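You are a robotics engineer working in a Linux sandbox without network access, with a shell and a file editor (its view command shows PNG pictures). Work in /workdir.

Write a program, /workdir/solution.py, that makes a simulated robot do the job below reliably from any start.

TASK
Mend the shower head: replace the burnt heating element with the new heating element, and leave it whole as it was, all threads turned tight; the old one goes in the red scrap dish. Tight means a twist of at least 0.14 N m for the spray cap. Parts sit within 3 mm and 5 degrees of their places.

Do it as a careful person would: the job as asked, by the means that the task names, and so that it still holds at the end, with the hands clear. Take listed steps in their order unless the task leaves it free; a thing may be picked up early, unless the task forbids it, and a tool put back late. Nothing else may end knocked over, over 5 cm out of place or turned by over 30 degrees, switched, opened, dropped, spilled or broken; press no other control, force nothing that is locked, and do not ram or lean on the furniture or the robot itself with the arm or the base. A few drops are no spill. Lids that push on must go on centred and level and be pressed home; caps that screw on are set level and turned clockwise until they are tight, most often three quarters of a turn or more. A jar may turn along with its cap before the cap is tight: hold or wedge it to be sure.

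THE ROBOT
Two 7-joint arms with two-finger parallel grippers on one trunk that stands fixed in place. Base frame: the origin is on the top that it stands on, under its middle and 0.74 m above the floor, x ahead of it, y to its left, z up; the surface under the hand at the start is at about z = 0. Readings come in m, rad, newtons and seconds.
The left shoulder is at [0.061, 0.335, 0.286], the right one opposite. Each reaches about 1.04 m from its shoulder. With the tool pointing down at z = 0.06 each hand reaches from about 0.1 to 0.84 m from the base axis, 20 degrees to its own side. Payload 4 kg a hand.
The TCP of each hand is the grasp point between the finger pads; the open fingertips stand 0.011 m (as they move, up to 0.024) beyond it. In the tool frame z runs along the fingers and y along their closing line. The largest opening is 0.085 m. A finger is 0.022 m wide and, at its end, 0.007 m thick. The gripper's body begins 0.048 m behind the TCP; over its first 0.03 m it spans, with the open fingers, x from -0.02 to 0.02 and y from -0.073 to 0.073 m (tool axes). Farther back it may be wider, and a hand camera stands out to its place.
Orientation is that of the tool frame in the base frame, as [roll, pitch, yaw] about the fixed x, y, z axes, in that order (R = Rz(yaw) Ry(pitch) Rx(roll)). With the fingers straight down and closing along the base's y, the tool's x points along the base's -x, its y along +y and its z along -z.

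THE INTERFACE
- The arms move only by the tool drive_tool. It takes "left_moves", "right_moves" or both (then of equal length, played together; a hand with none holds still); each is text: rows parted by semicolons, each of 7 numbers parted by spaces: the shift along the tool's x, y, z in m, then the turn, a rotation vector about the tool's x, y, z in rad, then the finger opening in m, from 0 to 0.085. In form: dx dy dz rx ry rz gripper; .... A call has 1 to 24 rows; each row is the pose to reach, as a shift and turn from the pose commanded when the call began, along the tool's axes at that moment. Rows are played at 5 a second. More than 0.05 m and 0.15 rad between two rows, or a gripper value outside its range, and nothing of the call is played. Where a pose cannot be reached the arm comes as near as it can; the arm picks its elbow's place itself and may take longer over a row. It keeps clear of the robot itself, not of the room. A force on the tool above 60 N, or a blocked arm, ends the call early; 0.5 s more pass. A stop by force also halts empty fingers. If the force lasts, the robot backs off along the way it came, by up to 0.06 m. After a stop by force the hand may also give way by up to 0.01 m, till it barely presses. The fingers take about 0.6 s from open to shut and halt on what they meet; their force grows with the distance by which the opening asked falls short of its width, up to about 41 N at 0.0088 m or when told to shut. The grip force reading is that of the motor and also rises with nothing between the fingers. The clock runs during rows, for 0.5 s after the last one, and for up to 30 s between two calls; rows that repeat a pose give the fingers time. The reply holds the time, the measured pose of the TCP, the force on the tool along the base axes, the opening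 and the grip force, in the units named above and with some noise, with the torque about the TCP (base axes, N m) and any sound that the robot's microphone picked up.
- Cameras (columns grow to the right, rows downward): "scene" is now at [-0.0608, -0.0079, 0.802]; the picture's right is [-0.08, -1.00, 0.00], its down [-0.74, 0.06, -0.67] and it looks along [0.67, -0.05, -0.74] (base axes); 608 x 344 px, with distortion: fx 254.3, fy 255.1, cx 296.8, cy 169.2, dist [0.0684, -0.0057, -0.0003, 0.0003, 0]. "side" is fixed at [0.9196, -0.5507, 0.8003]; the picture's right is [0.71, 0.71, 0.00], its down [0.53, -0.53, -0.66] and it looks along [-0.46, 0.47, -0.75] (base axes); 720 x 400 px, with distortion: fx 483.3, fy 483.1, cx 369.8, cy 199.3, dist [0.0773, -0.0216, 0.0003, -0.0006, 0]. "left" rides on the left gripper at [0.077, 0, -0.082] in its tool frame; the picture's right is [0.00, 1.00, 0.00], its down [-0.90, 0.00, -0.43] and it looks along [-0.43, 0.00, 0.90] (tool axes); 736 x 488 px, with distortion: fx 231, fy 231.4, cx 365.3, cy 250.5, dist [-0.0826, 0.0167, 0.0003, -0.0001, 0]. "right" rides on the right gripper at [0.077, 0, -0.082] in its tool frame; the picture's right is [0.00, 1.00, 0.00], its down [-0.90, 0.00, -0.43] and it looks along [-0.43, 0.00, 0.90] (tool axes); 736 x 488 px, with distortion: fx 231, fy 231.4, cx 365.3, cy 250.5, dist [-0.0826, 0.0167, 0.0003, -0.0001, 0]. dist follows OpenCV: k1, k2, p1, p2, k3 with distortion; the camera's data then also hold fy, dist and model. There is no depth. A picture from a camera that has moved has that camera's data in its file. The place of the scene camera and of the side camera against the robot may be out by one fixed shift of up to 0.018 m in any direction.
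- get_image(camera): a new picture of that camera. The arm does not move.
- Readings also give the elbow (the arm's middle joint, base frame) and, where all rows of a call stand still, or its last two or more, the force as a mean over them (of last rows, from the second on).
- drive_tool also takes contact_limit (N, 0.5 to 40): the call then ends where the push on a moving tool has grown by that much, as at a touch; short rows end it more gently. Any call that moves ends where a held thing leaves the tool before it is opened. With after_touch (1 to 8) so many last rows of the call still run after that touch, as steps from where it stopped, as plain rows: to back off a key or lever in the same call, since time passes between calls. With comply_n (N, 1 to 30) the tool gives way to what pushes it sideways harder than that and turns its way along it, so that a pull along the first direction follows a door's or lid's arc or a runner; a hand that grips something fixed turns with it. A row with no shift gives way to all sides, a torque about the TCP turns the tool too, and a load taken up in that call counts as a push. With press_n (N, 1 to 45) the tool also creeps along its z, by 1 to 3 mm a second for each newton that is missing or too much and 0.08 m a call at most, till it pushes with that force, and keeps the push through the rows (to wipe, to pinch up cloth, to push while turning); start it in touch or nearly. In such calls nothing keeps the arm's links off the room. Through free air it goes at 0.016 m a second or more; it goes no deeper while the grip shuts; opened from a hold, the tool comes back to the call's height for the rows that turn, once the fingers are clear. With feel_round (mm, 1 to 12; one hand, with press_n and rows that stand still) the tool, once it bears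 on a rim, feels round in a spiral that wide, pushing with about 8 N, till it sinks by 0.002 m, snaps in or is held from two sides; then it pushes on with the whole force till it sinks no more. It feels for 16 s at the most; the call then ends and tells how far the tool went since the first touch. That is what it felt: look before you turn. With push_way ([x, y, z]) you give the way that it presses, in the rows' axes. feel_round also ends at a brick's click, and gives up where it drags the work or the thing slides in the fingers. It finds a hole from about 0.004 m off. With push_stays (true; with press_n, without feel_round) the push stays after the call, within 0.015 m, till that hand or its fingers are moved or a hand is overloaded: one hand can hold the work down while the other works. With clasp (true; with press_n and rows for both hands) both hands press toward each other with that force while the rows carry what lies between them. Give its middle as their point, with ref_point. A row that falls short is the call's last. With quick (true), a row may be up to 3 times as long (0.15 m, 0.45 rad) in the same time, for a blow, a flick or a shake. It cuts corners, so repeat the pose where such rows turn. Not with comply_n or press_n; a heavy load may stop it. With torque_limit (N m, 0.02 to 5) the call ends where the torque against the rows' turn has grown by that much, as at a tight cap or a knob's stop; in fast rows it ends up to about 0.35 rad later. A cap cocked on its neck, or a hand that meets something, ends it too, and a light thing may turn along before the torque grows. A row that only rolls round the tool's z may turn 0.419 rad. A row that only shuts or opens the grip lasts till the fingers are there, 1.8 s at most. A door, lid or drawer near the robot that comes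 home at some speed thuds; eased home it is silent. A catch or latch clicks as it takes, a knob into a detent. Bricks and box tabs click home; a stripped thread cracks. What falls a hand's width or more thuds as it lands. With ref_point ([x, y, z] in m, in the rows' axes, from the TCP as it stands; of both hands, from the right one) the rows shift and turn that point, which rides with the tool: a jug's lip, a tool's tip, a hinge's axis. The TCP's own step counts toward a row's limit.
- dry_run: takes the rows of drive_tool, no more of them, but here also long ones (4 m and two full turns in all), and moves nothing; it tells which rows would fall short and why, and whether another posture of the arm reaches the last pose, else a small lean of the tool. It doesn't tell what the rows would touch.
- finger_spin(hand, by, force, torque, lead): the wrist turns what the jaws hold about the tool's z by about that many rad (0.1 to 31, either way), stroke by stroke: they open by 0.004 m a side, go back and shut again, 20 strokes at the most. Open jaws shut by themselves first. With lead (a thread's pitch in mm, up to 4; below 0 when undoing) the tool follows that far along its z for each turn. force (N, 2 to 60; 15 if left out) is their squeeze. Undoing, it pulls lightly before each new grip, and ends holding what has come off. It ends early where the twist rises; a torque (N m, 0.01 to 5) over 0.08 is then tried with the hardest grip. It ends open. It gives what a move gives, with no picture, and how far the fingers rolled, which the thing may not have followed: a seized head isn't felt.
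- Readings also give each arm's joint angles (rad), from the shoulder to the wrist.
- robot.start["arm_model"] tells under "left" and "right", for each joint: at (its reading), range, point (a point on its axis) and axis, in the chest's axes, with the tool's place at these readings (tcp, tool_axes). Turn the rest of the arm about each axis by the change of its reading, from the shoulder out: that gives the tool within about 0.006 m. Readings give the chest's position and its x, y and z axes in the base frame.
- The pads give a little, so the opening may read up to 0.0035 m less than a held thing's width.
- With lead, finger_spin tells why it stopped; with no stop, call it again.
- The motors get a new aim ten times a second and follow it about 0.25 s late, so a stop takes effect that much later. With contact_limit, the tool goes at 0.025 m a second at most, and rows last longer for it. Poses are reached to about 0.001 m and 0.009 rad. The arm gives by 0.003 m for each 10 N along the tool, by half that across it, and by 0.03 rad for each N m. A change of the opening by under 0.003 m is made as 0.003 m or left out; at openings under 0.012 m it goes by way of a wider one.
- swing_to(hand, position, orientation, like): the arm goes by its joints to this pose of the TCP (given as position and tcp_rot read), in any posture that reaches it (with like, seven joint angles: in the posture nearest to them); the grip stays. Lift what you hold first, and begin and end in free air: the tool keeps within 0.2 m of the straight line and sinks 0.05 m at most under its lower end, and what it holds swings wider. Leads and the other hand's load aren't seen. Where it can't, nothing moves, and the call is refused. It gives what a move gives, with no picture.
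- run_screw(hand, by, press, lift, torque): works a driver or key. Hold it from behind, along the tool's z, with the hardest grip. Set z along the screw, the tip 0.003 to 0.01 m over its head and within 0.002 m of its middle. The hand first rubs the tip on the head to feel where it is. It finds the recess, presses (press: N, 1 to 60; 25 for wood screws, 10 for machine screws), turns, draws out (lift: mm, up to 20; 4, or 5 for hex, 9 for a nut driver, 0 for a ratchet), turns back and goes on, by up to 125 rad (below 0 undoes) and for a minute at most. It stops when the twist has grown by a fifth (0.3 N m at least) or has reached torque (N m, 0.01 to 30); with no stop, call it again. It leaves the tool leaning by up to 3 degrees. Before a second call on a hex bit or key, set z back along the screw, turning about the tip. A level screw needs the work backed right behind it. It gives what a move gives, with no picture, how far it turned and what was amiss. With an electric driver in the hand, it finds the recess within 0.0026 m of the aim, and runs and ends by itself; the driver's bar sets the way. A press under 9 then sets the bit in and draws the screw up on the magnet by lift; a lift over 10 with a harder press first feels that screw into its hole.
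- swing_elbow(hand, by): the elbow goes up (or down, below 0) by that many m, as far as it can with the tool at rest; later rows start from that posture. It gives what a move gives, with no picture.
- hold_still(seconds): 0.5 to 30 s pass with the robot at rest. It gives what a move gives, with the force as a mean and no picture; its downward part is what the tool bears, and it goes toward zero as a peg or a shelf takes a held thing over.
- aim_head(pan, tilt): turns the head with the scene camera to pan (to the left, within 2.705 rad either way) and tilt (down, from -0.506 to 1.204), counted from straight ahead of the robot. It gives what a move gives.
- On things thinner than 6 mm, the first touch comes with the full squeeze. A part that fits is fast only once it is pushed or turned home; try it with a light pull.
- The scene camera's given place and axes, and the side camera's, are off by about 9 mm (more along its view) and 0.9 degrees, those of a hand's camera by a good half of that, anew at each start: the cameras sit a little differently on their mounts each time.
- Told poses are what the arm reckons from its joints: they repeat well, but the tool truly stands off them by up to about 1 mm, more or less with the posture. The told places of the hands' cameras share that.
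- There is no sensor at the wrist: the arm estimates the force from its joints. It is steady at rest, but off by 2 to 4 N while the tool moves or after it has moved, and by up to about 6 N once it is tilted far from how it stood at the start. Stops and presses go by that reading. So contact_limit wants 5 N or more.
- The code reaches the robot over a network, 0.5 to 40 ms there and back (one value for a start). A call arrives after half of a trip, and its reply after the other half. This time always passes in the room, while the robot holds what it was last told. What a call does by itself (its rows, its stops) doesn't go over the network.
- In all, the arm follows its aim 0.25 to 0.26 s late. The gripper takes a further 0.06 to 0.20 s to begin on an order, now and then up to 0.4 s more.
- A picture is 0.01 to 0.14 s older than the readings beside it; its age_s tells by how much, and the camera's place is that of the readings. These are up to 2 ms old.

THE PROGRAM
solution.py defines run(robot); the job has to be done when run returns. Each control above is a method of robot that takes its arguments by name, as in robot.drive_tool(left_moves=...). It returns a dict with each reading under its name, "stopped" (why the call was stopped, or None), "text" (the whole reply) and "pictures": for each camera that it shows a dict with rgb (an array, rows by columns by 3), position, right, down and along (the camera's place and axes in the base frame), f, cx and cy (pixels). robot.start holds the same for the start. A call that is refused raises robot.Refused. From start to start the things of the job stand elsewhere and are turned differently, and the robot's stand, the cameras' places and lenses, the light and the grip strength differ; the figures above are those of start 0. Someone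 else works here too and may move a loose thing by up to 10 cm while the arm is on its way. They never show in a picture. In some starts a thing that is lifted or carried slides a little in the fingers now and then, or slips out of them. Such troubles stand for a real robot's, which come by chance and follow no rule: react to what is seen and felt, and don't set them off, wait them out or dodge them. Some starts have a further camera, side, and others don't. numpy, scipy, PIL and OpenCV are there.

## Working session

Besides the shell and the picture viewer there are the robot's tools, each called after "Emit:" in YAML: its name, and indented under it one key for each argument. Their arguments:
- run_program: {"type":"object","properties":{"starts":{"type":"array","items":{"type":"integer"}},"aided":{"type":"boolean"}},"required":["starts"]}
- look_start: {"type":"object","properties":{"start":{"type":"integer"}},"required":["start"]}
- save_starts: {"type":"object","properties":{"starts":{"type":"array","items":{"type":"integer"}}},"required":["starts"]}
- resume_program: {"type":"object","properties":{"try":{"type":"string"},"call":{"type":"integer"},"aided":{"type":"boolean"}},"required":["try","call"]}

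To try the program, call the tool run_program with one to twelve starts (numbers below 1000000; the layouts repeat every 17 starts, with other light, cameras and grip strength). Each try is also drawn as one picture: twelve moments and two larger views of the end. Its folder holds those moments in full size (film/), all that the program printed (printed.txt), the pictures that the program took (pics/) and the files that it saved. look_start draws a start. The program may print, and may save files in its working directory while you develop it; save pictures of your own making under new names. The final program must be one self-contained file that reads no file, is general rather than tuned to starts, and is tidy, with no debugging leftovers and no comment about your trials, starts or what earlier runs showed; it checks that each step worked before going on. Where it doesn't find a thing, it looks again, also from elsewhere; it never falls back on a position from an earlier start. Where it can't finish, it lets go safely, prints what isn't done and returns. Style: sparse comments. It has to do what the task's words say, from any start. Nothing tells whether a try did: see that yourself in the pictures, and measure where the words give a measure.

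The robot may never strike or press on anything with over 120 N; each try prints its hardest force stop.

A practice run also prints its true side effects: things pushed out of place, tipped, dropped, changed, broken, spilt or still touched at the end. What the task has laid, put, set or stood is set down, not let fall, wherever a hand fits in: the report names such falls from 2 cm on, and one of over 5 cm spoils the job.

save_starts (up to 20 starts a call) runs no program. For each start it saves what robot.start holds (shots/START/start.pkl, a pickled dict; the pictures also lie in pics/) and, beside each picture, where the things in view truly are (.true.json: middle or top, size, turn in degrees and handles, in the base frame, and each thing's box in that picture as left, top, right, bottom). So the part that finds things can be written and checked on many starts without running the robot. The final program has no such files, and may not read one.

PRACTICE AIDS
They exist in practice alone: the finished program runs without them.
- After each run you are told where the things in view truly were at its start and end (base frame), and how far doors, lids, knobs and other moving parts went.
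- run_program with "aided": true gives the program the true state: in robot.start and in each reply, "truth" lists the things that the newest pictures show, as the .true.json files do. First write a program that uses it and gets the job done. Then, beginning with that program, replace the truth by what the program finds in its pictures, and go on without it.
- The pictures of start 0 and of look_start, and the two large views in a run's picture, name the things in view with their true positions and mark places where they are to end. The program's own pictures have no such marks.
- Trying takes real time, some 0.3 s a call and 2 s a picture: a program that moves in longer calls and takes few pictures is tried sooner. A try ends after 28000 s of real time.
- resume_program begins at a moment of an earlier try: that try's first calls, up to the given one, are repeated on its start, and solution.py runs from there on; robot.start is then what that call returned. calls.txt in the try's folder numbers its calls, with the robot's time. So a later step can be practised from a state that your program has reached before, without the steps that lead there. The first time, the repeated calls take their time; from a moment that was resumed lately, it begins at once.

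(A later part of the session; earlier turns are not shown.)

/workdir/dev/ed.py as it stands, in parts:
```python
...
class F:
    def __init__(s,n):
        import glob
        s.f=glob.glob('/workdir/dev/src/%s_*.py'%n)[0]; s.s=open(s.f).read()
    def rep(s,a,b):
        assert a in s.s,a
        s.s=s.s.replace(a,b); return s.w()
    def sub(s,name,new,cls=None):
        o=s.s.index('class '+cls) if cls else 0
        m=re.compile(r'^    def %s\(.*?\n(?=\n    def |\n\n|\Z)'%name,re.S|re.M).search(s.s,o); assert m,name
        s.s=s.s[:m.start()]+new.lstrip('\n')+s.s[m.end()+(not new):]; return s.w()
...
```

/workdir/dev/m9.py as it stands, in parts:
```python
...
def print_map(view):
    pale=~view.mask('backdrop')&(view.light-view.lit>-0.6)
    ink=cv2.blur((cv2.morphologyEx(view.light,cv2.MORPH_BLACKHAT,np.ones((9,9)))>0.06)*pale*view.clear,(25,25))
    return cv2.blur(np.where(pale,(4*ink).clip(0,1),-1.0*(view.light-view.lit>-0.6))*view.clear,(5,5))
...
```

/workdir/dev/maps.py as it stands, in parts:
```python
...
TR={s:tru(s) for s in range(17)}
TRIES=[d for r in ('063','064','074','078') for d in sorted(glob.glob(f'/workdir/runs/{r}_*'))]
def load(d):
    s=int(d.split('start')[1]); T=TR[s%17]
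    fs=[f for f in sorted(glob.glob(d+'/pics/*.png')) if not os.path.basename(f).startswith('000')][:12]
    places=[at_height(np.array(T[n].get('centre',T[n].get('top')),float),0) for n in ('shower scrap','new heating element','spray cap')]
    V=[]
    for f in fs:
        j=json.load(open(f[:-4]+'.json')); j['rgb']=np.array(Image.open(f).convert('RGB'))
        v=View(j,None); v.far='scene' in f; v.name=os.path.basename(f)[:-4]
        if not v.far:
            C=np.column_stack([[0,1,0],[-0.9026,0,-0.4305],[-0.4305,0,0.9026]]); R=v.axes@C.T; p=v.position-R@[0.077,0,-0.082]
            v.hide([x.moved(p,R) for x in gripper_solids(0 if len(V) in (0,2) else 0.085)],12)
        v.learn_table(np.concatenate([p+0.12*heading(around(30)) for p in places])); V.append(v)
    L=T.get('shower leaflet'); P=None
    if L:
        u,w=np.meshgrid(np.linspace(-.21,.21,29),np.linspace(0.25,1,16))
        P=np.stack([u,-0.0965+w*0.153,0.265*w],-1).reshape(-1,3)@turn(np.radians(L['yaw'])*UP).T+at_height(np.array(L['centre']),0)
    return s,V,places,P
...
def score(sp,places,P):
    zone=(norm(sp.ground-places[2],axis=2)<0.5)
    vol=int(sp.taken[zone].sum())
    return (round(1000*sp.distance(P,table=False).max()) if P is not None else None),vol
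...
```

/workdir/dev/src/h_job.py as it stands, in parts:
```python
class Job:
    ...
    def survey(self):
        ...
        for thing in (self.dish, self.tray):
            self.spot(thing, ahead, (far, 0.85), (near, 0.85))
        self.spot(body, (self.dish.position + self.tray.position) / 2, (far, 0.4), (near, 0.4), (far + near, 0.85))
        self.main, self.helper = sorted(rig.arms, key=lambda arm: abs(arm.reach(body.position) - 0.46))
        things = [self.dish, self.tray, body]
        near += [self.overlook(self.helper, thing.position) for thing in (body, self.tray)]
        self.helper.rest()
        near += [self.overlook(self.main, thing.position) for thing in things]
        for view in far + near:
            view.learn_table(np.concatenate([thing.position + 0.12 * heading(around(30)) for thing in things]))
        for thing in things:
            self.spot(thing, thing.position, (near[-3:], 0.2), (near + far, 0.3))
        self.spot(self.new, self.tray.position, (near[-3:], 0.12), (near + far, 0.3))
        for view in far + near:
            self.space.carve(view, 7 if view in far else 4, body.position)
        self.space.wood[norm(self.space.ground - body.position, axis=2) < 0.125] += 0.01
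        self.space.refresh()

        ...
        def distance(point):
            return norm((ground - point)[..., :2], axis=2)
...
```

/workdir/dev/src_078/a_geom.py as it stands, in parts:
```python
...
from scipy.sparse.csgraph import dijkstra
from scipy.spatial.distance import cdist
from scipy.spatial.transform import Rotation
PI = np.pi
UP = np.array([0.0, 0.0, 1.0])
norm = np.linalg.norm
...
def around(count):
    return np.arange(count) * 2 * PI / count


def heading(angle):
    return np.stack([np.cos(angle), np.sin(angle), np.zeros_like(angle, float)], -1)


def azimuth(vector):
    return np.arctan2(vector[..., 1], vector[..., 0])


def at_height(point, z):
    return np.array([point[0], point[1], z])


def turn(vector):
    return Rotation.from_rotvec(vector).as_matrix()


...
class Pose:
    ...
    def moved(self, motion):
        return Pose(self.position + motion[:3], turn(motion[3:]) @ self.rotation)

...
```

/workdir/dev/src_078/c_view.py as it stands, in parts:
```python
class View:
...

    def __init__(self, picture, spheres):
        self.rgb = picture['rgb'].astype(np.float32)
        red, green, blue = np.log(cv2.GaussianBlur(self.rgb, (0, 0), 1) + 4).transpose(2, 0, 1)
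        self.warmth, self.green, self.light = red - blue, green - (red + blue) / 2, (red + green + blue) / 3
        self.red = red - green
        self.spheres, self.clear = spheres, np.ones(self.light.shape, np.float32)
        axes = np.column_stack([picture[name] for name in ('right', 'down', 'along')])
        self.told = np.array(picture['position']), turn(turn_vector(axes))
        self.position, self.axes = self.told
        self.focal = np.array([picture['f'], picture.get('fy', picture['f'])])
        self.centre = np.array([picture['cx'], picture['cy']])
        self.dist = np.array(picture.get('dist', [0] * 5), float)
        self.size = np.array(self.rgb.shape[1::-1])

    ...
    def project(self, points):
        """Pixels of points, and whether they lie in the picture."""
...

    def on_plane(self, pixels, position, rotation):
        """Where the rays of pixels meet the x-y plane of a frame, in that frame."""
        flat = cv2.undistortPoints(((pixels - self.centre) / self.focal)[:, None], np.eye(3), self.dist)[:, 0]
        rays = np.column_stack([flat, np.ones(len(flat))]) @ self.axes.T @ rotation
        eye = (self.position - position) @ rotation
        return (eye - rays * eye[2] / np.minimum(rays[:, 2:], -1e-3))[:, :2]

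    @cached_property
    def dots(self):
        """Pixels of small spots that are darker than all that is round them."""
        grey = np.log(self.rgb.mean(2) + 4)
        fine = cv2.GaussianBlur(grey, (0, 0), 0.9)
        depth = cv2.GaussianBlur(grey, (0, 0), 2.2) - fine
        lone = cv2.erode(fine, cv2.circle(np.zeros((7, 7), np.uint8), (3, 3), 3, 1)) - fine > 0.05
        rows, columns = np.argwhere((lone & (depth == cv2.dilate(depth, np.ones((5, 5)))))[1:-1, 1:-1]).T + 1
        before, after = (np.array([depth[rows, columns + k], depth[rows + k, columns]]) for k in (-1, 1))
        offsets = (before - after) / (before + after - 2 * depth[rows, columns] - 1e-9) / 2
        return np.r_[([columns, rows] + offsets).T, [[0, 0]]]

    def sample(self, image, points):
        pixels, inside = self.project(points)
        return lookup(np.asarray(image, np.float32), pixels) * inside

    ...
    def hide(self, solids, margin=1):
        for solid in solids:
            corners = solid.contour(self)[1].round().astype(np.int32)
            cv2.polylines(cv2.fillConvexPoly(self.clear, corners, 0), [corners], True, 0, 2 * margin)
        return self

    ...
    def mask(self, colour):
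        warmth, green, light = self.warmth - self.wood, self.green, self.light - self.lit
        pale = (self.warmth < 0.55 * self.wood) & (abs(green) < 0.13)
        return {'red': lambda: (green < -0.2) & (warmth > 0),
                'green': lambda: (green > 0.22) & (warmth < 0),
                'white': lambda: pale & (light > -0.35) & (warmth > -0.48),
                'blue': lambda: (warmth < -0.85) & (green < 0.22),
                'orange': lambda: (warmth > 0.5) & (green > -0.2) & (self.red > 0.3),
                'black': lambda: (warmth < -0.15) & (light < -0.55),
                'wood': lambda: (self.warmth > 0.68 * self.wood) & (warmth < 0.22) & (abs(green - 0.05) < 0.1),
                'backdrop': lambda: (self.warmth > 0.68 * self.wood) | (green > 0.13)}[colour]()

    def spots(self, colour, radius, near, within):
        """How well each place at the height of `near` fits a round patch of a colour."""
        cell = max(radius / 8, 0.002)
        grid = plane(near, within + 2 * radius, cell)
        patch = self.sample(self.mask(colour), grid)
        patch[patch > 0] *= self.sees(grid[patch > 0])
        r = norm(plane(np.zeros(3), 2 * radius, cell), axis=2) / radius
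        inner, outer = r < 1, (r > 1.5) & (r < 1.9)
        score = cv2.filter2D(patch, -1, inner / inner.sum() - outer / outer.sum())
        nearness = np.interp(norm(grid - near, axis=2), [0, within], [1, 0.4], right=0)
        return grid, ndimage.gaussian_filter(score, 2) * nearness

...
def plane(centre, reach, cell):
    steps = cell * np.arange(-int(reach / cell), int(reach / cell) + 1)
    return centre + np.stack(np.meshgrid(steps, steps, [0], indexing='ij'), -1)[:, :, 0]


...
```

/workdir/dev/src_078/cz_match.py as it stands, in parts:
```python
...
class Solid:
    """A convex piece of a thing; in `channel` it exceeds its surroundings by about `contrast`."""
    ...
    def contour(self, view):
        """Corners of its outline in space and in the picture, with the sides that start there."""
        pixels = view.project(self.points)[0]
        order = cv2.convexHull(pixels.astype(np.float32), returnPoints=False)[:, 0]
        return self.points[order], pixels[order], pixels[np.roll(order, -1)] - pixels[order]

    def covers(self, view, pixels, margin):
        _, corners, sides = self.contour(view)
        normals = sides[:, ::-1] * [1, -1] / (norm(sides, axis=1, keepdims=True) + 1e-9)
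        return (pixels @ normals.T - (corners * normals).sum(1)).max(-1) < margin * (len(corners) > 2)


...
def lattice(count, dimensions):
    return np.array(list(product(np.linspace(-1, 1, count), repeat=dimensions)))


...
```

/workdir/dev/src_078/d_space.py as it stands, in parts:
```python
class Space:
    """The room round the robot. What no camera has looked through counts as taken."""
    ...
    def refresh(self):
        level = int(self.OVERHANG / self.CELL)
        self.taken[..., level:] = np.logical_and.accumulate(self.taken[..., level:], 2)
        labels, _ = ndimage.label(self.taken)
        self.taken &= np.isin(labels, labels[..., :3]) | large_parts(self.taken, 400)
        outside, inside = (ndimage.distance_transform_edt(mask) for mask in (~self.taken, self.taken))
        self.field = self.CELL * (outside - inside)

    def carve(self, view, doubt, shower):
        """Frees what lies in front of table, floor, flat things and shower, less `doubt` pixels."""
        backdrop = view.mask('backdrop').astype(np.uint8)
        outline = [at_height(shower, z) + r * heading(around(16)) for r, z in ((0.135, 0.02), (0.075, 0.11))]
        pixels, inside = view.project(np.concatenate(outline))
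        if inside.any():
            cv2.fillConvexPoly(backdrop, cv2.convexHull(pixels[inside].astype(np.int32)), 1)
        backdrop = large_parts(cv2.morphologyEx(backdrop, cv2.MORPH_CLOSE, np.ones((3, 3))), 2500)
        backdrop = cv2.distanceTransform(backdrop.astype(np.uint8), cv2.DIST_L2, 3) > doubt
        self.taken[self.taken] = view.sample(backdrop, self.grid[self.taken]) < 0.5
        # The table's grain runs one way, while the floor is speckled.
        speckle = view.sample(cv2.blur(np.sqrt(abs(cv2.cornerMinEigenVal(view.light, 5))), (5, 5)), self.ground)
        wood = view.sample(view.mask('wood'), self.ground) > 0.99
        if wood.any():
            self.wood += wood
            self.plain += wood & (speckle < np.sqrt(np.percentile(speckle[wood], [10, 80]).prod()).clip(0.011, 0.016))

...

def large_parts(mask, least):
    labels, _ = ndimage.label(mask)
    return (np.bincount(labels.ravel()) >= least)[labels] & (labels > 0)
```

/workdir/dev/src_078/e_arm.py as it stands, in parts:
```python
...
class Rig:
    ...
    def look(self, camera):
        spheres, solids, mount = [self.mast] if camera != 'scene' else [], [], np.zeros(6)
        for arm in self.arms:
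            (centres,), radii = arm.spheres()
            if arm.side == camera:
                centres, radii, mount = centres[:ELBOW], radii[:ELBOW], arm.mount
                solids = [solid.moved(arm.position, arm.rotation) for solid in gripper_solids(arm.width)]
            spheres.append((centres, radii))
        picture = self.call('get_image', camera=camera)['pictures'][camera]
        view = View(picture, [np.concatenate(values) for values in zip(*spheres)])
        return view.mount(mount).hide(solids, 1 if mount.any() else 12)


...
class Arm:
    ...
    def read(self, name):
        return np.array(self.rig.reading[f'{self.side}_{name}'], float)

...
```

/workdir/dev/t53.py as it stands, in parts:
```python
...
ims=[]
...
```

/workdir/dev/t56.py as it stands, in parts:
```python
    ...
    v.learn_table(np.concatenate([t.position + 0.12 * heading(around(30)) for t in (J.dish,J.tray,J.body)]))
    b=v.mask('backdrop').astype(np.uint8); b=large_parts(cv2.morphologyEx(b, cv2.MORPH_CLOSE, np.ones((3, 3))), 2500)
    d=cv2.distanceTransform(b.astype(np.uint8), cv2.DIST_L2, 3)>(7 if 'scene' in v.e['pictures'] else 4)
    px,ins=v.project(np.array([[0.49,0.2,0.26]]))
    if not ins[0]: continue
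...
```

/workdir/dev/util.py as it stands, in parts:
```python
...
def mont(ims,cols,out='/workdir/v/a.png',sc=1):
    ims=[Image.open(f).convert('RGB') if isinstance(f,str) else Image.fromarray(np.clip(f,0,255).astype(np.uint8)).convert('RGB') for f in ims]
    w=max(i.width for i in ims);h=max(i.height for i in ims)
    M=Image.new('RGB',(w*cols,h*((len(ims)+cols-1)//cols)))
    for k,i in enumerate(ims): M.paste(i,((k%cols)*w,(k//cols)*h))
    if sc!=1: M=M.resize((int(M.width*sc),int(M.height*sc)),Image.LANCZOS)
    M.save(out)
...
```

View /workdir/v/a.png

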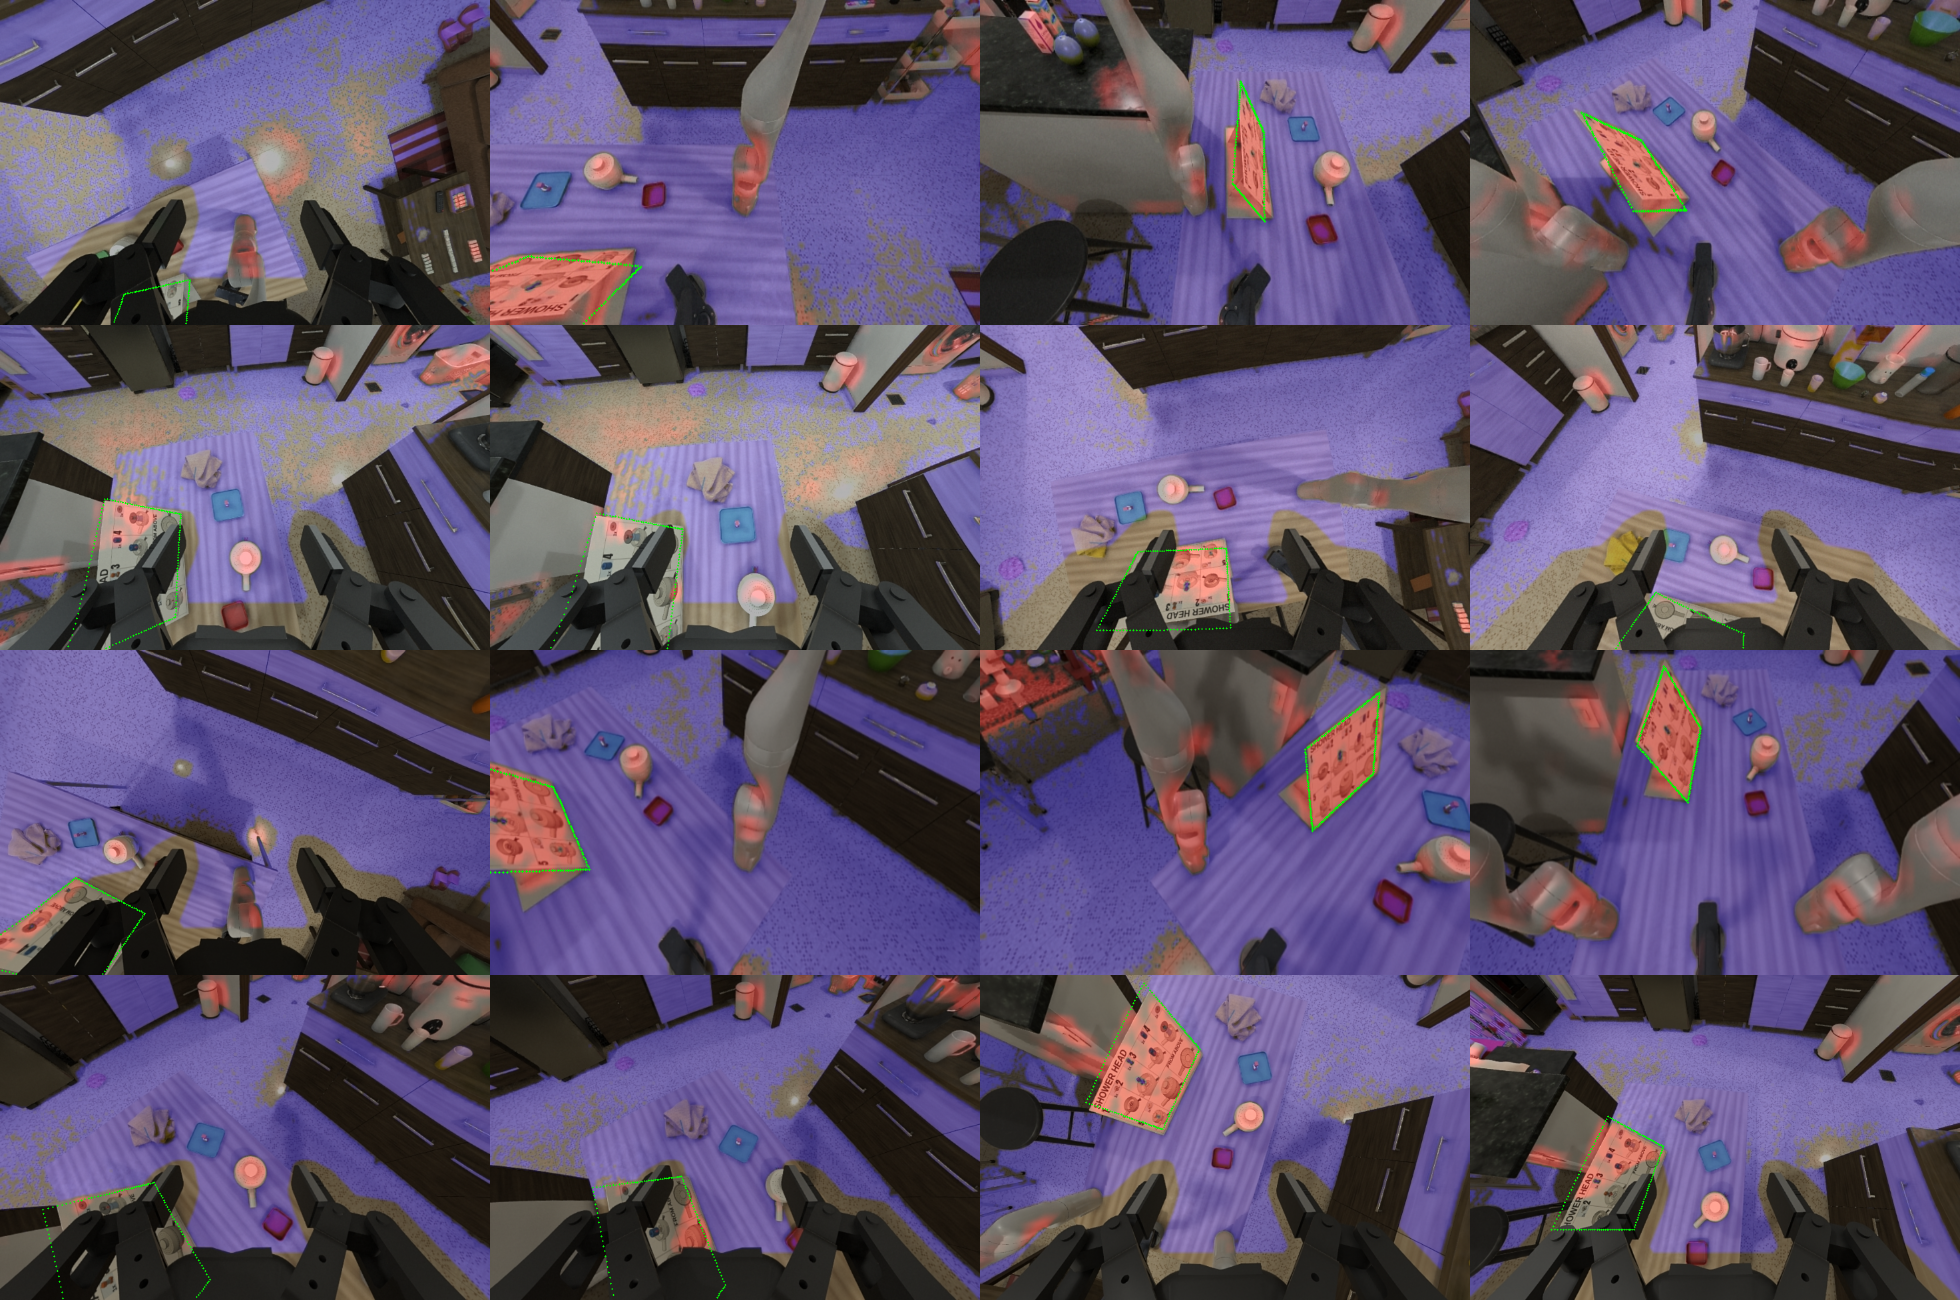

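```bash
cd /workdir/dev; cat > m11.py <<'E'
from maps import *
from multiprocessing import Pool
import time,sys
from m9 import print_map
def place(poses,pts):
    return (poses*[1,1,0])[:,None]+pts@turn(poses*UP).transpose(0,2,1)
def face(sh): return np.column_stack([-0.0765*(1+sh[:,0]),0.21*sh[:,1],0.1325*(1+sh[:,0])])
def foot(sh): return np.column_stack([-0.0965*(1+sh[:,0]),0.21*sh[:,1],0*sh[:,0]])
e=lattice(9,2); e=e[abs(e).max(1)>0.99]; g=lattice(7,2)
fr=np.column_stack([-np.ones(9),np.linspace(-.95,.95,9)])
def mk(*a): return np.concatenate([p for p,w in a]),np.concatenate([[w/len(p)]*len(p) for p,w in a])
VAR={'a':(mk((face(g*.96),1),(foot(g*.96),.5)),1),
 'b':(mk((face(g*.96),1),(foot(g*.96),.5),(foot(fr*[1.1,1]),-.25)),1),
 'c':(mk((face(g*.96),1),(foot(g*.96),.5),(foot(fr*[1.1,1]),-.25)),.4),
 'd':(mk((face(g*.95),1),(foot(fr*[1.1,1]),-.15)),.4),
 'e':(mk((face(g*.95),1),(foot(fr*[1.1,1]),-.15)),1),
 'f':(mk((face(g*.95),1),(foot(e*[1.1,1.05]),-.4),(foot(e*[.9,.95]),.4)),1),
}
def fit(V,maps,near,var):
    (pts0,weights),ws=VAR[var]
    spots=plane(near,0.6,0.05).reshape(-1,3)
    poses=np.array([[*p[:2],azimuth(near-p)+a] for p in spots for a in np.arange(-3,4)*0.35])
    for scale,keep in ((1,8),(0.5,3),(0.25,1),(0.12,1),(0,1)):
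        pts=place(poses,pts0); normal=0.866*heading(poses[:,2])+0.5*UP
        sc=0
        for v,m in zip(V,maps):
            ray=v.position-pts[:,24]; w=((ray*normal).sum(1)/norm(ray,axis=1)*3).clip(0,1)*(ws if v.far else 1)
            sc=sc+w*(v.sample(m,pts)@weights)
        best=poses[np.argsort(-sc)[:keep]]
        poses=(best[:,None]+scale*lattice(5,3)*[0.04,0.04,0.25]).reshape(-1,3)
    return best[0],sc.max()
def one(d):
    s,V,places,P=load(d); maps=[print_map(v) for v in V]
    L=TR[s%17].get('shower leaflet'); out={}
    if L:
      for var in VAR:
        p,sc=fit(V,maps,places[2],var)
        yaw=np.radians(L['yaw'])-PI/2; c=np.array(L['centre'])+0.0965*heading(yaw)
        e=(place(p[None],face(lattice(2,2)))-place(np.array([[*c[:2],yaw]]),face(lattice(2,2))))[0]@turn(yaw*UP)
        out[var]=np.round(1000*e[[0,1],:2]).ravel()[[0,2,1]]
    return s,out
if __name__=='__main__':
    with Pool(2) as p: R=[r for r in p.map(one,TRIES) if r[1]]
    for var in VAR:
        E=np.array([r[1][var] for r in R]); print(var,E.mean(0).round(),E.std(0).round(),E.min(0),E.max(0),[R[k][0] for k in np.argsort(-abs(E).max(1))[:3]])
E
time python m11.py
```

```text
a [ -8. -35.  23.] [13. 61. 48.] [ -45. -352.   -6.] [ 23.   1. 281.] [208, 215, 233]
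b [ 2. -4.  5.] [10. 12.  7.] [-19. -33.  -9.] [27. 19. 17.] [242, 225, 233]
c [ -0. -14.  14.] [ 9. 55. 54.] [ -13. -317.   -7.] [ 21.  19. 314.] [208, 217, 230]
d [-1. -5.  2.] [8. 7. 7.] [-14. -16. -16.] [19. 17. 15.] [217, 221, 233]
e [ 2. -4.  2.] [10. 12.  8.] [-21. -36. -16.] [28. 17. 15.] [242, 233, 225]
f [ -6. -10.   8.] [11. 11.  8.] [-28. -39.  -7.] [29. 11. 25.] [233, 242, 225]
real	0m58.944s
user	1m40.296s
sys	0m10.013s
```

```bash
cd /workdir/dev; cat ed.py; python - <<'E'
from ed import *
f=F('c')
f.rep("""    def __init__(self, picture, spheres):
""","""    def __init__(self, picture, spheres, doubt=4):
""")
f.rep("""        self.spheres, self.clear = spheres, np.ones(self.light.shape, np.float32)
""","""        self.spheres, self.clear = spheres, np.ones(self.light.shape, np.float32)
        self.doubt = doubt  # pixels by which the told pose may be out
""")
f.rep('''    def spots(self, colour''','''    @cached_property
    def print_marks(self):
        """Up to 1 on pale paper with print, and -1 on the table or the floor."""
        backdrop, bright = self.mask('backdrop'), self.clear * (self.light - self.lit > -0.6)
        ink = bright * ~backdrop * (cv2.morphologyEx(self.light, cv2.MORPH_BLACKHAT, np.ones((9, 9))) > 0.06)
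        return cv2.blur(bright * np.where(backdrop, -1, 4 * cv2.blur(ink, (25, 25))).clip(-1, 1), (5, 5))

    def spots(self, colour''')
f=F('d')
f.rep('''    def carve(self, view, doubt, shower):
        """Frees what lies in front of table, floor, flat things and shower, less `doubt` pixels."""''','''    def carve(self, view, shower):
        """Frees what surely lies in front of table, floor, flat things and shower."""''')
f.rep("""np.ones((3, 3))), 2500)
        backdrop = cv2.distanceTransform(backdrop.astype(np.uint8), cv2.DIST_L2, 3) > doubt
""","""np.ones((3, 3))), 2500) * view.clear
        backdrop = cv2.distanceTransform(backdrop.astype(np.uint8), cv2.DIST_L2, 3) > view.doubt
""")
f.rep("wood = view.sample(view.mask('wood'), self.ground)","wood = view.sample(view.mask('wood') * view.clear, self.ground)")
f.rep('''def large_parts(mask, least):''','''def find_leaflet(views, work):
    """The solid of a printed board that leans back on its foot and faces the work, if there is one."""
    slope, half, foot = np.array([-0.153, 0, 0.265]), np.array([0, 0.21, 0]), np.array([-0.193, 0, 0])
    face = slope / 2 + 0.95 * lattice(7, 2) @ [slope / 2, half]
    samples = np.r_[face, 0.95 * lattice(9, 1) * half - 0.05 * foot]
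    weights = np.where(samples[:, 2] > 0, 1, -0.8) / len(face)
    places, steps = plane(work, 0.6, 0.05).reshape(-1, 3), lattice(5, 3) * [0.04, 0.04, 0.25]
    guesses = np.array([at_height(p, azimuth(work - p) + angle) for p in places for angle in np.linspace(-1, 1, 7)])
    for scale, keep in ((1, 8), (0.5, 3), (0.25, 1), (0.12, 1), (0, 1)):
        positions, rotations, scores = guesses * [1, 1, 0], turn(guesses * UP), 0
        points = positions[:, None] + samples @ rotations.transpose(0, 2, 1)
        for view in views:
            rays = view.position - points.mean(1)
            facing = 3 * (rays * (rotations @ [0.87, 0, 0.5])).sum(1) / norm(rays, axis=1)
            scores += facing.clip(0, 1) * (view.sample(view.print_marks, points) @ weights) / view.doubt ** 2
        best = np.argsort(-scores)[:keep]
        guesses = (guesses[best, None] + scale * steps).reshape(-1, 3)
    solid = Solid([corner + side * half for corner in (0, slope, foot) for side in (-1, 1)])
    return [solid.moved(positions[k], rotations[k]) for k in best if scores[k] > 0.04]


def large_parts(mask, least):''')
f=F('e')
f.rep("for values in zip(*spheres)])\n        return view.mount","for values in zip(*spheres)], 7 if camera == 'scene' else 4)\n        return view.mount")
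f=F('h')
f.rep("""        for view in far + near:
            self.space.carve(view, 7 if view in far else 4, body.position)
""","""        leaflet = find_leaflet(far + near, body.position)
        for view in far + near:
            self.space.carve(view.hide(leaflet), body.position)
""")
E
grep -n "carve\|\.table()" src/*.py; cat > m12.py <<'E'
from maps import *
import maps, off
from multiprocessing import Pool
OLD={}
exec(''.join(open(f).read() for f in sorted(glob.glob('src_078/*.py'))),OLD)
def one(d):
    s,V,places,P=load(d); so=OLD['Space']()
    for v in V: v.doubt=7 if v.far else 4; so.carve(v,v.doubt,places[2])
    so.refresh()
    lf=find_leaflet(V,places[2]); out=[so]
    for k in (0,1):
        sp=Space()
        for v in V: sp.carve(v.hide(lf if k else []),places[2])
        sp.refresh(); out.append(sp)
    probe=np.array([at_height(p,z) for p in places for z in (0.1,0.2,0.3)])
    return s%17,s,len(lf),[score(x,places,P) for x in out],[round(100*x.distance(probe,table=False).min()) for x in out],[(x.taken*x.grid[...,2]).max(2) for x in out]
if __name__=='__main__':
    with Pool(2) as p: R=sorted(p.map(one,TRIES),key=lambda r:r[:2])
    for r in R: print(*r[:-1])
    pickle.dump(R,open('/tmp/m12.pkl','wb'))
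E
time python m12.py
```

```text
import re
class F:
    def __init__(s,n):
        import glob
        s.f=glob.glob('/workdir/dev/src/%s_*.py'%n)[0]; s.s=open(s.f).read()
    def rep(s,a,b):
        assert a in s.s,a
        s.s=s.s.replace(a,b); return s.w()
    def sub(s,name,new,cls=None):
        o=s.s.index('class '+cls) if cls else 0
        m=re.compile(r'^    def %s\(.*?\n(?=\n    def |\n\n|\Z)'%name,re.S|re.M).search(s.s,o); assert m,name
        s.s=s.s[:m.start()]+new.lstrip('\n')+s.s[m.end()+(not new):]; return s.w()
    def w(s): open(s.f,'w').write(s.s); return s
src/d_space.py:23:    def carve(self, view, shower):
src/h_job.py:57:            self.space.carve(view.hide(leaflet), body.position)
src/h_job.py:230:        edge, bare = self.space.table()
0 204 1 [(15, 6256), (12, 6314), (-5, 8419)] [17, 17, 17]
0 221 1 [(12, 8459), (12, 9309), (2, 11725)] [17, 15, 15]
1 205 1 [(None, 11407), (None, 12181), (None, 12817)] [13, 13, 13]
1 222 1 [(None, 8114), (None, 10331), (None, 10992)] [13, 13, 13]
2 206 1 [(16, 5815), (15, 6905), (3, 7213)] [16, 16, 16]
2 223 1 [(25, 5232), (4, 6918), (4, 7356)] [18, 17, 17]
2 240 1 [(27, 5741), (27, 6208), (-6, 7153)] [17, 17, 17]
3 207 1 [(15, 5336), (-2, 7034), (-2, 7609)] [21, 21, 21]
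3 224 1 [(5, 6288), (4, 7512), (-8, 8212)] [20, 20, 19]
3 241 1 [(11, 5220), (-1, 6935), (-8, 7870)] [20, 20, 19]
3 258 1 [(10, 6168), (3, 7348), (-9, 7792)] [20, 20, 20]
4 208 1 [(25, 3529), (13, 4272), (3, 4937)] [26, 26, 26]
4 225 1 [(28, 3374), (28, 4034), (7, 4998)] [25, 24, 24]
4 242 1 [(22, 3872), (18, 4329), (-2, 4990)] [27, 27, 26]
5 209 1 [(11, 6585), (11, 7677), (-15, 8963)] [20, 20, 19]
5 226 1 [(47, 5352), (5, 7591), (0, 8467)] [19, 19, 18]
6 210 1 [(66, 3581), (66, 4228), (-1, 7057)] [23, 23, 21]
6 227 1 [(41, 6233), (41, 6308), (7, 8413)] [20, 20, 20]
6 244 1 [(61, 3465), (61, 3982), (4, 7322)] [22, 22, 21]
7 211 1 [(None, 10752), (None, 11180), (None, 11528)] [14, 14, 14]
7 228 1 [(None, 10685), (None, 11186), (None, 12110)] [15, 14, 14]
8 212 1 [(89, 849), (89, 960), (3, 3041)] [26, 26, 24]
8 229 1 [(54, 1282), (54, 1380), (-1, 2879)] [26, 26, 24]
9 213 1 [(147, 1401), (136, 2616), (-3, 6944)] [23, 22, 20]
9 230 1 [(34, 5012), (34, 5522), (6, 7666)] [19, 19, 19]
10 214 1 [(28, 6261), (14, 7653), (-5, 8349)] [12, 10, 10]
10 231 1 [(27, 6000), (24, 7477), (4, 8296)] [13, 10, 10]
11 215 1 [(74, 4563), (74, 5102), (-1, 7992)] [18, 18, 18]
11 232 1 [(63, 5648), (63, 6223), (6, 8354)] [18, 18, 17]
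12 216 1 [(20, 7304), (18, 7514), (-4, 8995)] [21, 21, 20]
12 233 1 [(39, 4520), (18, 5731), (10, 7685)] [23, 23, 20]
13 217 1 [(17, 5969), (17, 7626), (17, 9810)] [25, 24, 23]
14 218 1 [(86, 7092), (3, 12550), (-9, 13896)] [22, 17, 17]
15 202 1 [(None, 10884), (None, 14420), (None, 15156)] [13, 13, 13]
15 219 1 [(None, 15404), (None, 15950), (None, 16132)] [11, 11, 11]
16 203 1 [(40, 7982), (30, 9916), (6, 10523)] [13, 13, 13]
16 220 1 [(18, 8494), (18, 10348), (5, 10938)] [13, 13, 13]
16 237 1 [(16, 8545), (16, 10046), (5, 10794)] [13, 13, 13]
real	2m14.931s
user	4m16.998s
sys	0m8.260s
```

```bash
cd /workdir/dev; cat > m13.py <<'E'
from maps import *
R=pickle.load(open('/tmp/m12.pkl','rb')); ims=[]
for r in R:
    if r[1] in (221,223,213,231,215,233,218,220,219,217):
        for h in r[-1][::2]:
            im=cv2.applyColorMap((h/.48*255).astype(np.uint8),cv2.COLORMAP_TURBO)[...,::-1].copy(); T=TR[r[0]]
            for n in ('spray cap',): i,j=((np.array(T[n]['centre'])-Space.ORIGIN)/.015).round().astype(int)[:2]; im[i-1:i+2,j-1:j+2]=255
            im=cv2.resize(im[::-1,::-1][10:100,30:115],None,fx=4,fy=4,interpolation=0); cv2.putText(im,str(r[1]),(2,14),0,0.5,(255,255,255)); ims.append(im)
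mont(ims[::2][:5]+ims[1::2][:5]+ims[::2][5:]+ims[1::2][5:],5)
E
python m13.py
```

```text
(no output)
```

View /workdir/v/a.png

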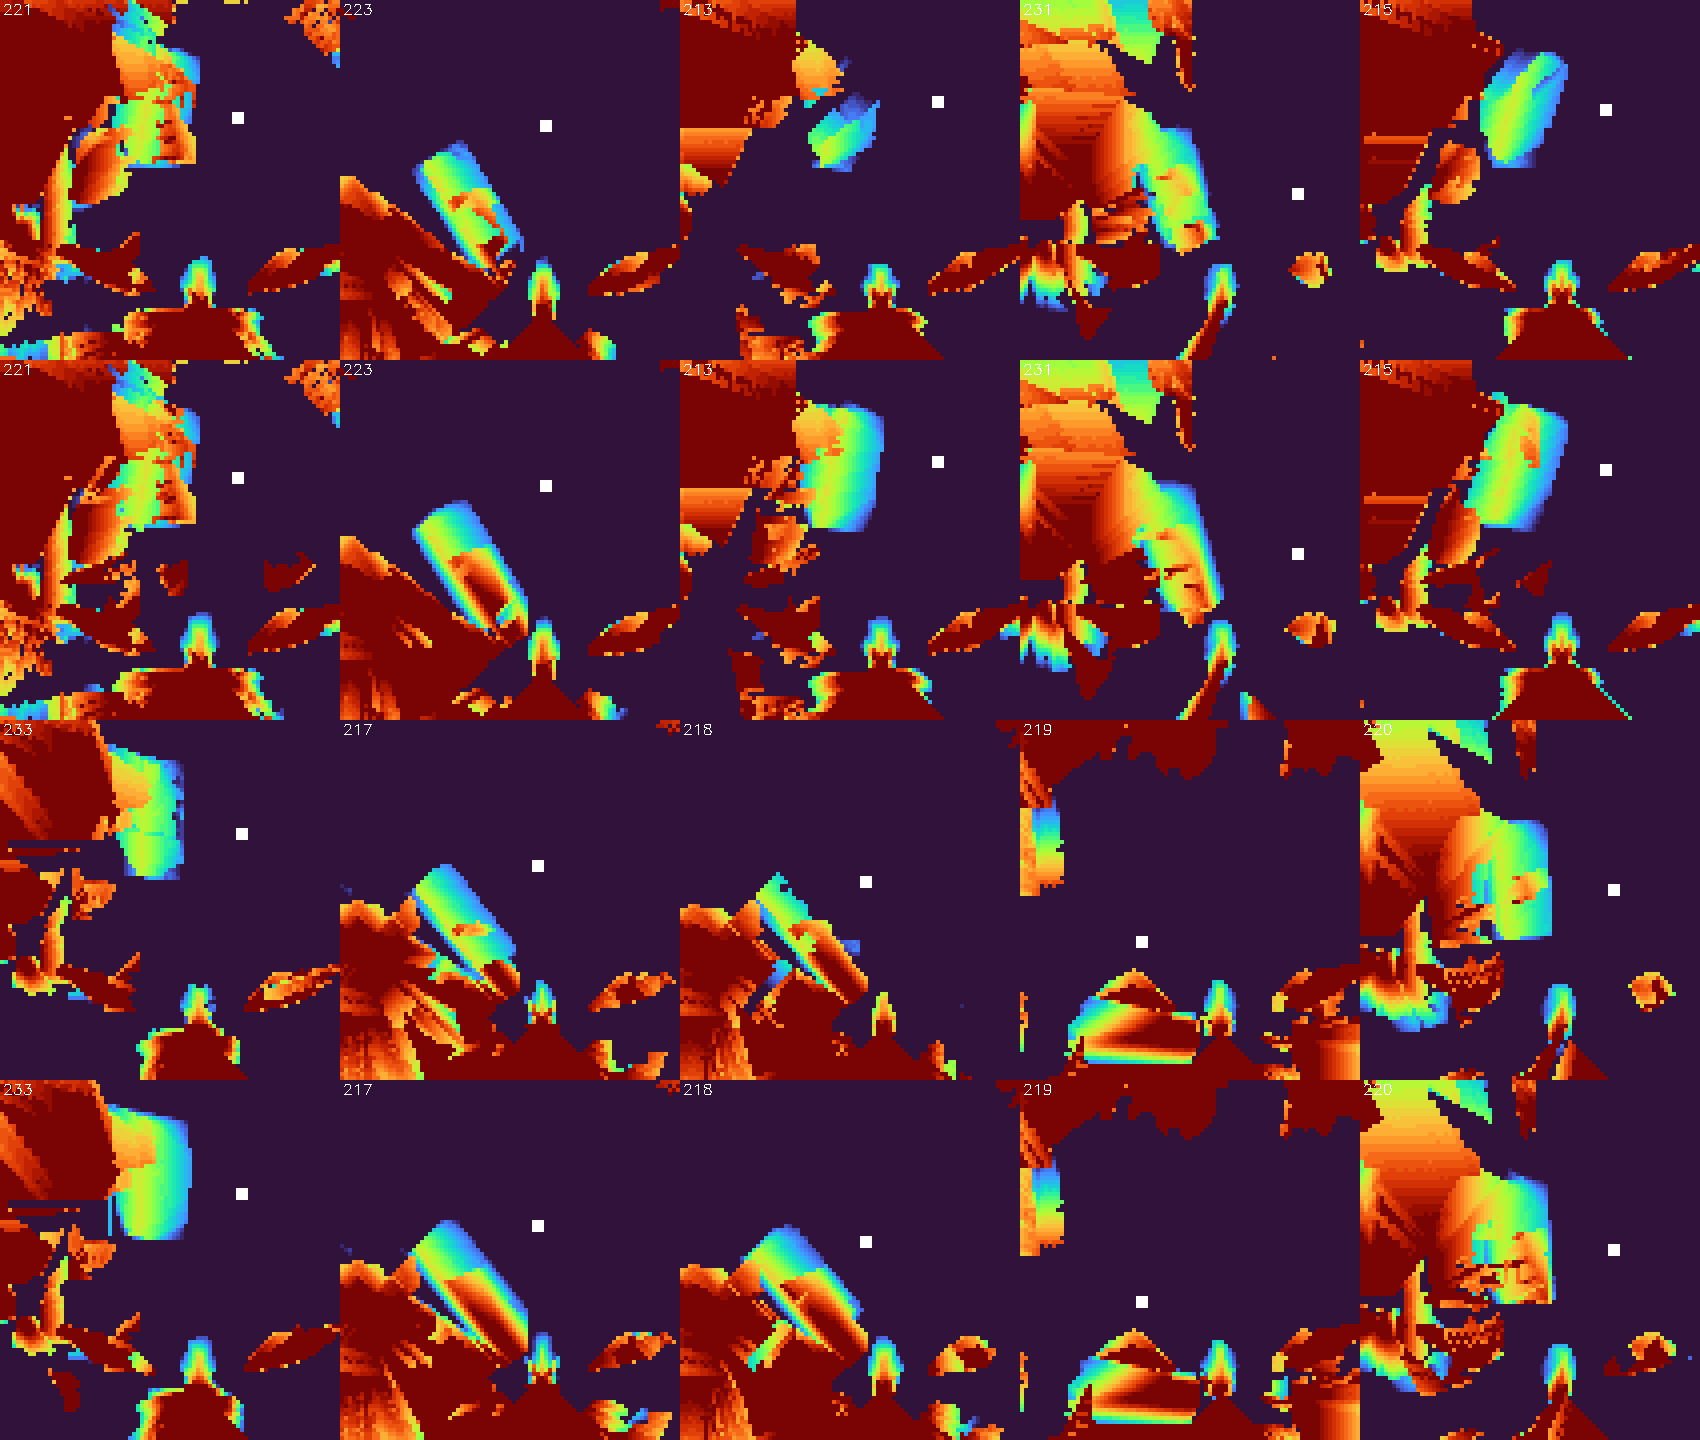

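```bash
cd /workdir/dev; python - <<'E'
from ed import *
f=F('d')
f.sub('carve','''
    def carve(self, view, shower, leaflet):
        """Frees what surely lies in front of table, floor, flat things, shower and leaflet."""
        rings = [at_height(shower, z) + r * heading(around(16)) for r, z in ((0.135, 0.02), (0.075, 0.11))]
        backdrop = view.mask('backdrop').astype(np.uint8)
        pixels, inside = view.project(np.concatenate(rings))
        if inside.any():
            cv2.fillConvexPoly(backdrop, cv2.convexHull(pixels[inside].astype(np.int32)), 1)
        if leaflet:
            planes = ConvexHull(leaflet.points).equations
            planes = planes[planes @ [*view.position, 1] > 0]
            ahead = (self.grid @ planes[:, :3].T + planes[:, 3] > 0.02).any(-1)
            self.free(view, backdrop | leaflet.shade(view, 3 * view.doubt) & view.mask('bright'), ahead)
            backdrop &= ~leaflet.shade(view, 1)
        self.free(view, backdrop, True)
        # The table's grain runs one way, while the floor is speckled.
        speckle = view.sample(cv2.blur(np.sqrt(abs(cv2.cornerMinEigenVal(view.light, 5))), (5, 5)), self.ground)
        wood = view.sample(view.mask('wood') * backdrop * view.clear, self.ground) > 0.99
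        if wood.any():
            self.wood += wood
            self.plain += wood & (speckle < np.sqrt(np.percentile(speckle[wood], [10, 80]).prod()).clip(0.011, 0.016))

    def free(self, view, backdrop, cells):
        backdrop = large_parts(cv2.morphologyEx(backdrop, cv2.MORPH_CLOSE, np.ones((3, 3))), 2500) * view.clear
        sure = cv2.distanceTransform(backdrop.astype(np.uint8), cv2.DIST_L2, 3) > view.doubt
        self.taken[self.taken & cells] = view.sample(sure, self.grid[self.taken & cells]) < 0.5
''')
f.rep("    return [solid.moved(positions[k], rotations[k]) for k in best if scores[k] > 0.04]","    return solid.moved(positions[best[0]], rotations[best[0]]) if scores.max() > 0.04 else None")
F('a').rep("from scipy.spatial.distance","from scipy.spatial import ConvexHull\nfrom scipy.spatial.distance")
f=F('c')
f.rep("""            corners = solid.contour(self)[1].round().astype(np.int32)
            cv2.polylines(cv2.fillConvexPoly(self.clear, corners, 0), [corners], True, 0, 2 * margin)
""","""            self.clear[solid.shade(self, margin)] = 0
""")
f.rep("""                'wood': lambda""","""                'bright': lambda: light > -0.6,
                'wood': lambda""")
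f.rep("self.clear * (self.light - self.lit > -0.6)","self.mask('bright') * self.clear")
F('cz').rep('''    def covers(self''','''    def shade(self, view, margin):
        """The pixels that it covers."""
        corners, image = self.contour(view)[1].round().astype(np.int32), np.zeros_like(view.clear)
        return cv2.polylines(cv2.fillConvexPoly(image, corners, 1), [corners], True, 1, 2 * margin) > 0

    def covers(self''')
F('h').rep("carve(view.hide(leaflet), body.position)","carve(view, body.position, leaflet)")
E
cat > m12.py <<'E'
from maps import *
from multiprocessing import Pool
OLD={r[1]:r for r in pickle.load(open('/tmp/m12_old.pkl','rb'))}
def one(d):
    s,V,places,P=load(d); o=OLD[s]
    for v in V: v.doubt=7 if v.far else 4
    lf=find_leaflet(V,places[2]); x=Space()
    for v in V: x.carve(v,places[2],lf)
    x.refresh()
    probe=np.array([at_height(p,z) for p in places for z in (0.1,0.2,0.3)])
    return s%17,s,bool(lf),[o[3][0],score(x,places,P)],[o[4][0],round(100*x.distance(probe,table=False).min())],[o[-1][0],0,(x.taken*x.grid[...,2]).max(2)]
if __name__=='__main__':
    with Pool(2) as p: R=sorted(p.map(one,TRIES),key=lambda r:r[:2])
    for r in R: print(*r[:-1])
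    pickle.dump(R,open('/tmp/m12.pkl','wb'))
E
cp /tmp/m12.pkl /tmp/m12_old.pkl; time python m12.py; python m13.py
```

```text
0 204 True [(15, 6256), (-5, 6022)] [17, 19]
0 221 True [(12, 8459), (2, 7943)] [17, 15]
1 205 True [(None, 11407), (None, 9288)] [13, 13]
1 222 True [(None, 8114), (None, 6669)] [13, 13]
2 206 True [(16, 5815), (3, 4567)] [16, 17]
2 223 True [(25, 5232), (4, 4525)] [18, 18]
2 240 True [(27, 5741), (-6, 4650)] [17, 17]
3 207 True [(15, 5336), (-2, 4648)] [21, 22]
3 224 True [(5, 6288), (-8, 5063)] [20, 21]
3 241 True [(11, 5220), (-8, 4944)] [20, 21]
3 258 True [(10, 6168), (-9, 4739)] [20, 21]
4 208 True [(25, 3529), (3, 4120)] [26, 26]
4 225 True [(28, 3374), (7, 3932)] [25, 26]
4 242 True [(22, 3872), (-2, 3989)] [27, 26]
5 209 True [(11, 6585), (-12, 5373)] [20, 20]
5 226 True [(47, 5352), (0, 5364)] [19, 19]
6 210 True [(66, 3581), (4, 5469)] [23, 22]
6 227 True [(41, 6233), (7, 6021)] [20, 20]
6 244 True [(61, 3465), (5, 5409)] [22, 23]
7 211 True [(None, 10752), (None, 5023)] [14, 14]
7 228 True [(None, 10685), (None, 4992)] [15, 14]
8 212 True [(89, 849), (3, 1972)] [26, 26]
8 229 True [(54, 1282), (-1, 2037)] [26, 25]
9 213 True [(147, 1401), (-3, 5293)] [23, 20]
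9 230 True [(34, 5012), (6, 5534)] [19, 20]
10 214 True [(28, 6261), (-5, 5938)] [12, 10]
10 231 True [(27, 6000), (4, 5915)] [13, 10]
11 215 True [(74, 4563), (-1, 5834)] [18, 21]
11 232 True [(63, 5648), (9, 5659)] [18, 20]
12 216 True [(20, 7304), (-4, 6327)] [21, 23]
12 233 True [(39, 4520), (10, 5722)] [23, 24]
13 217 True [(17, 5969), (17, 5811)] [25, 24]
14 218 True [(86, 7092), (-9, 8348)] [22, 20]
15 202 True [(None, 10884), (None, 8268)] [13, 14]
15 219 True [(None, 15404), (None, 15794)] [11, 11]
16 203 True [(40, 7982), (6, 8039)] [13, 13]
16 220 True [(18, 8494), (5, 8079)] [13, 13]
16 237 True [(16, 8545), (5, 8120)] [13, 13]
real	1m17.673s
user	2m28.197s
sys	0m4.783s
```

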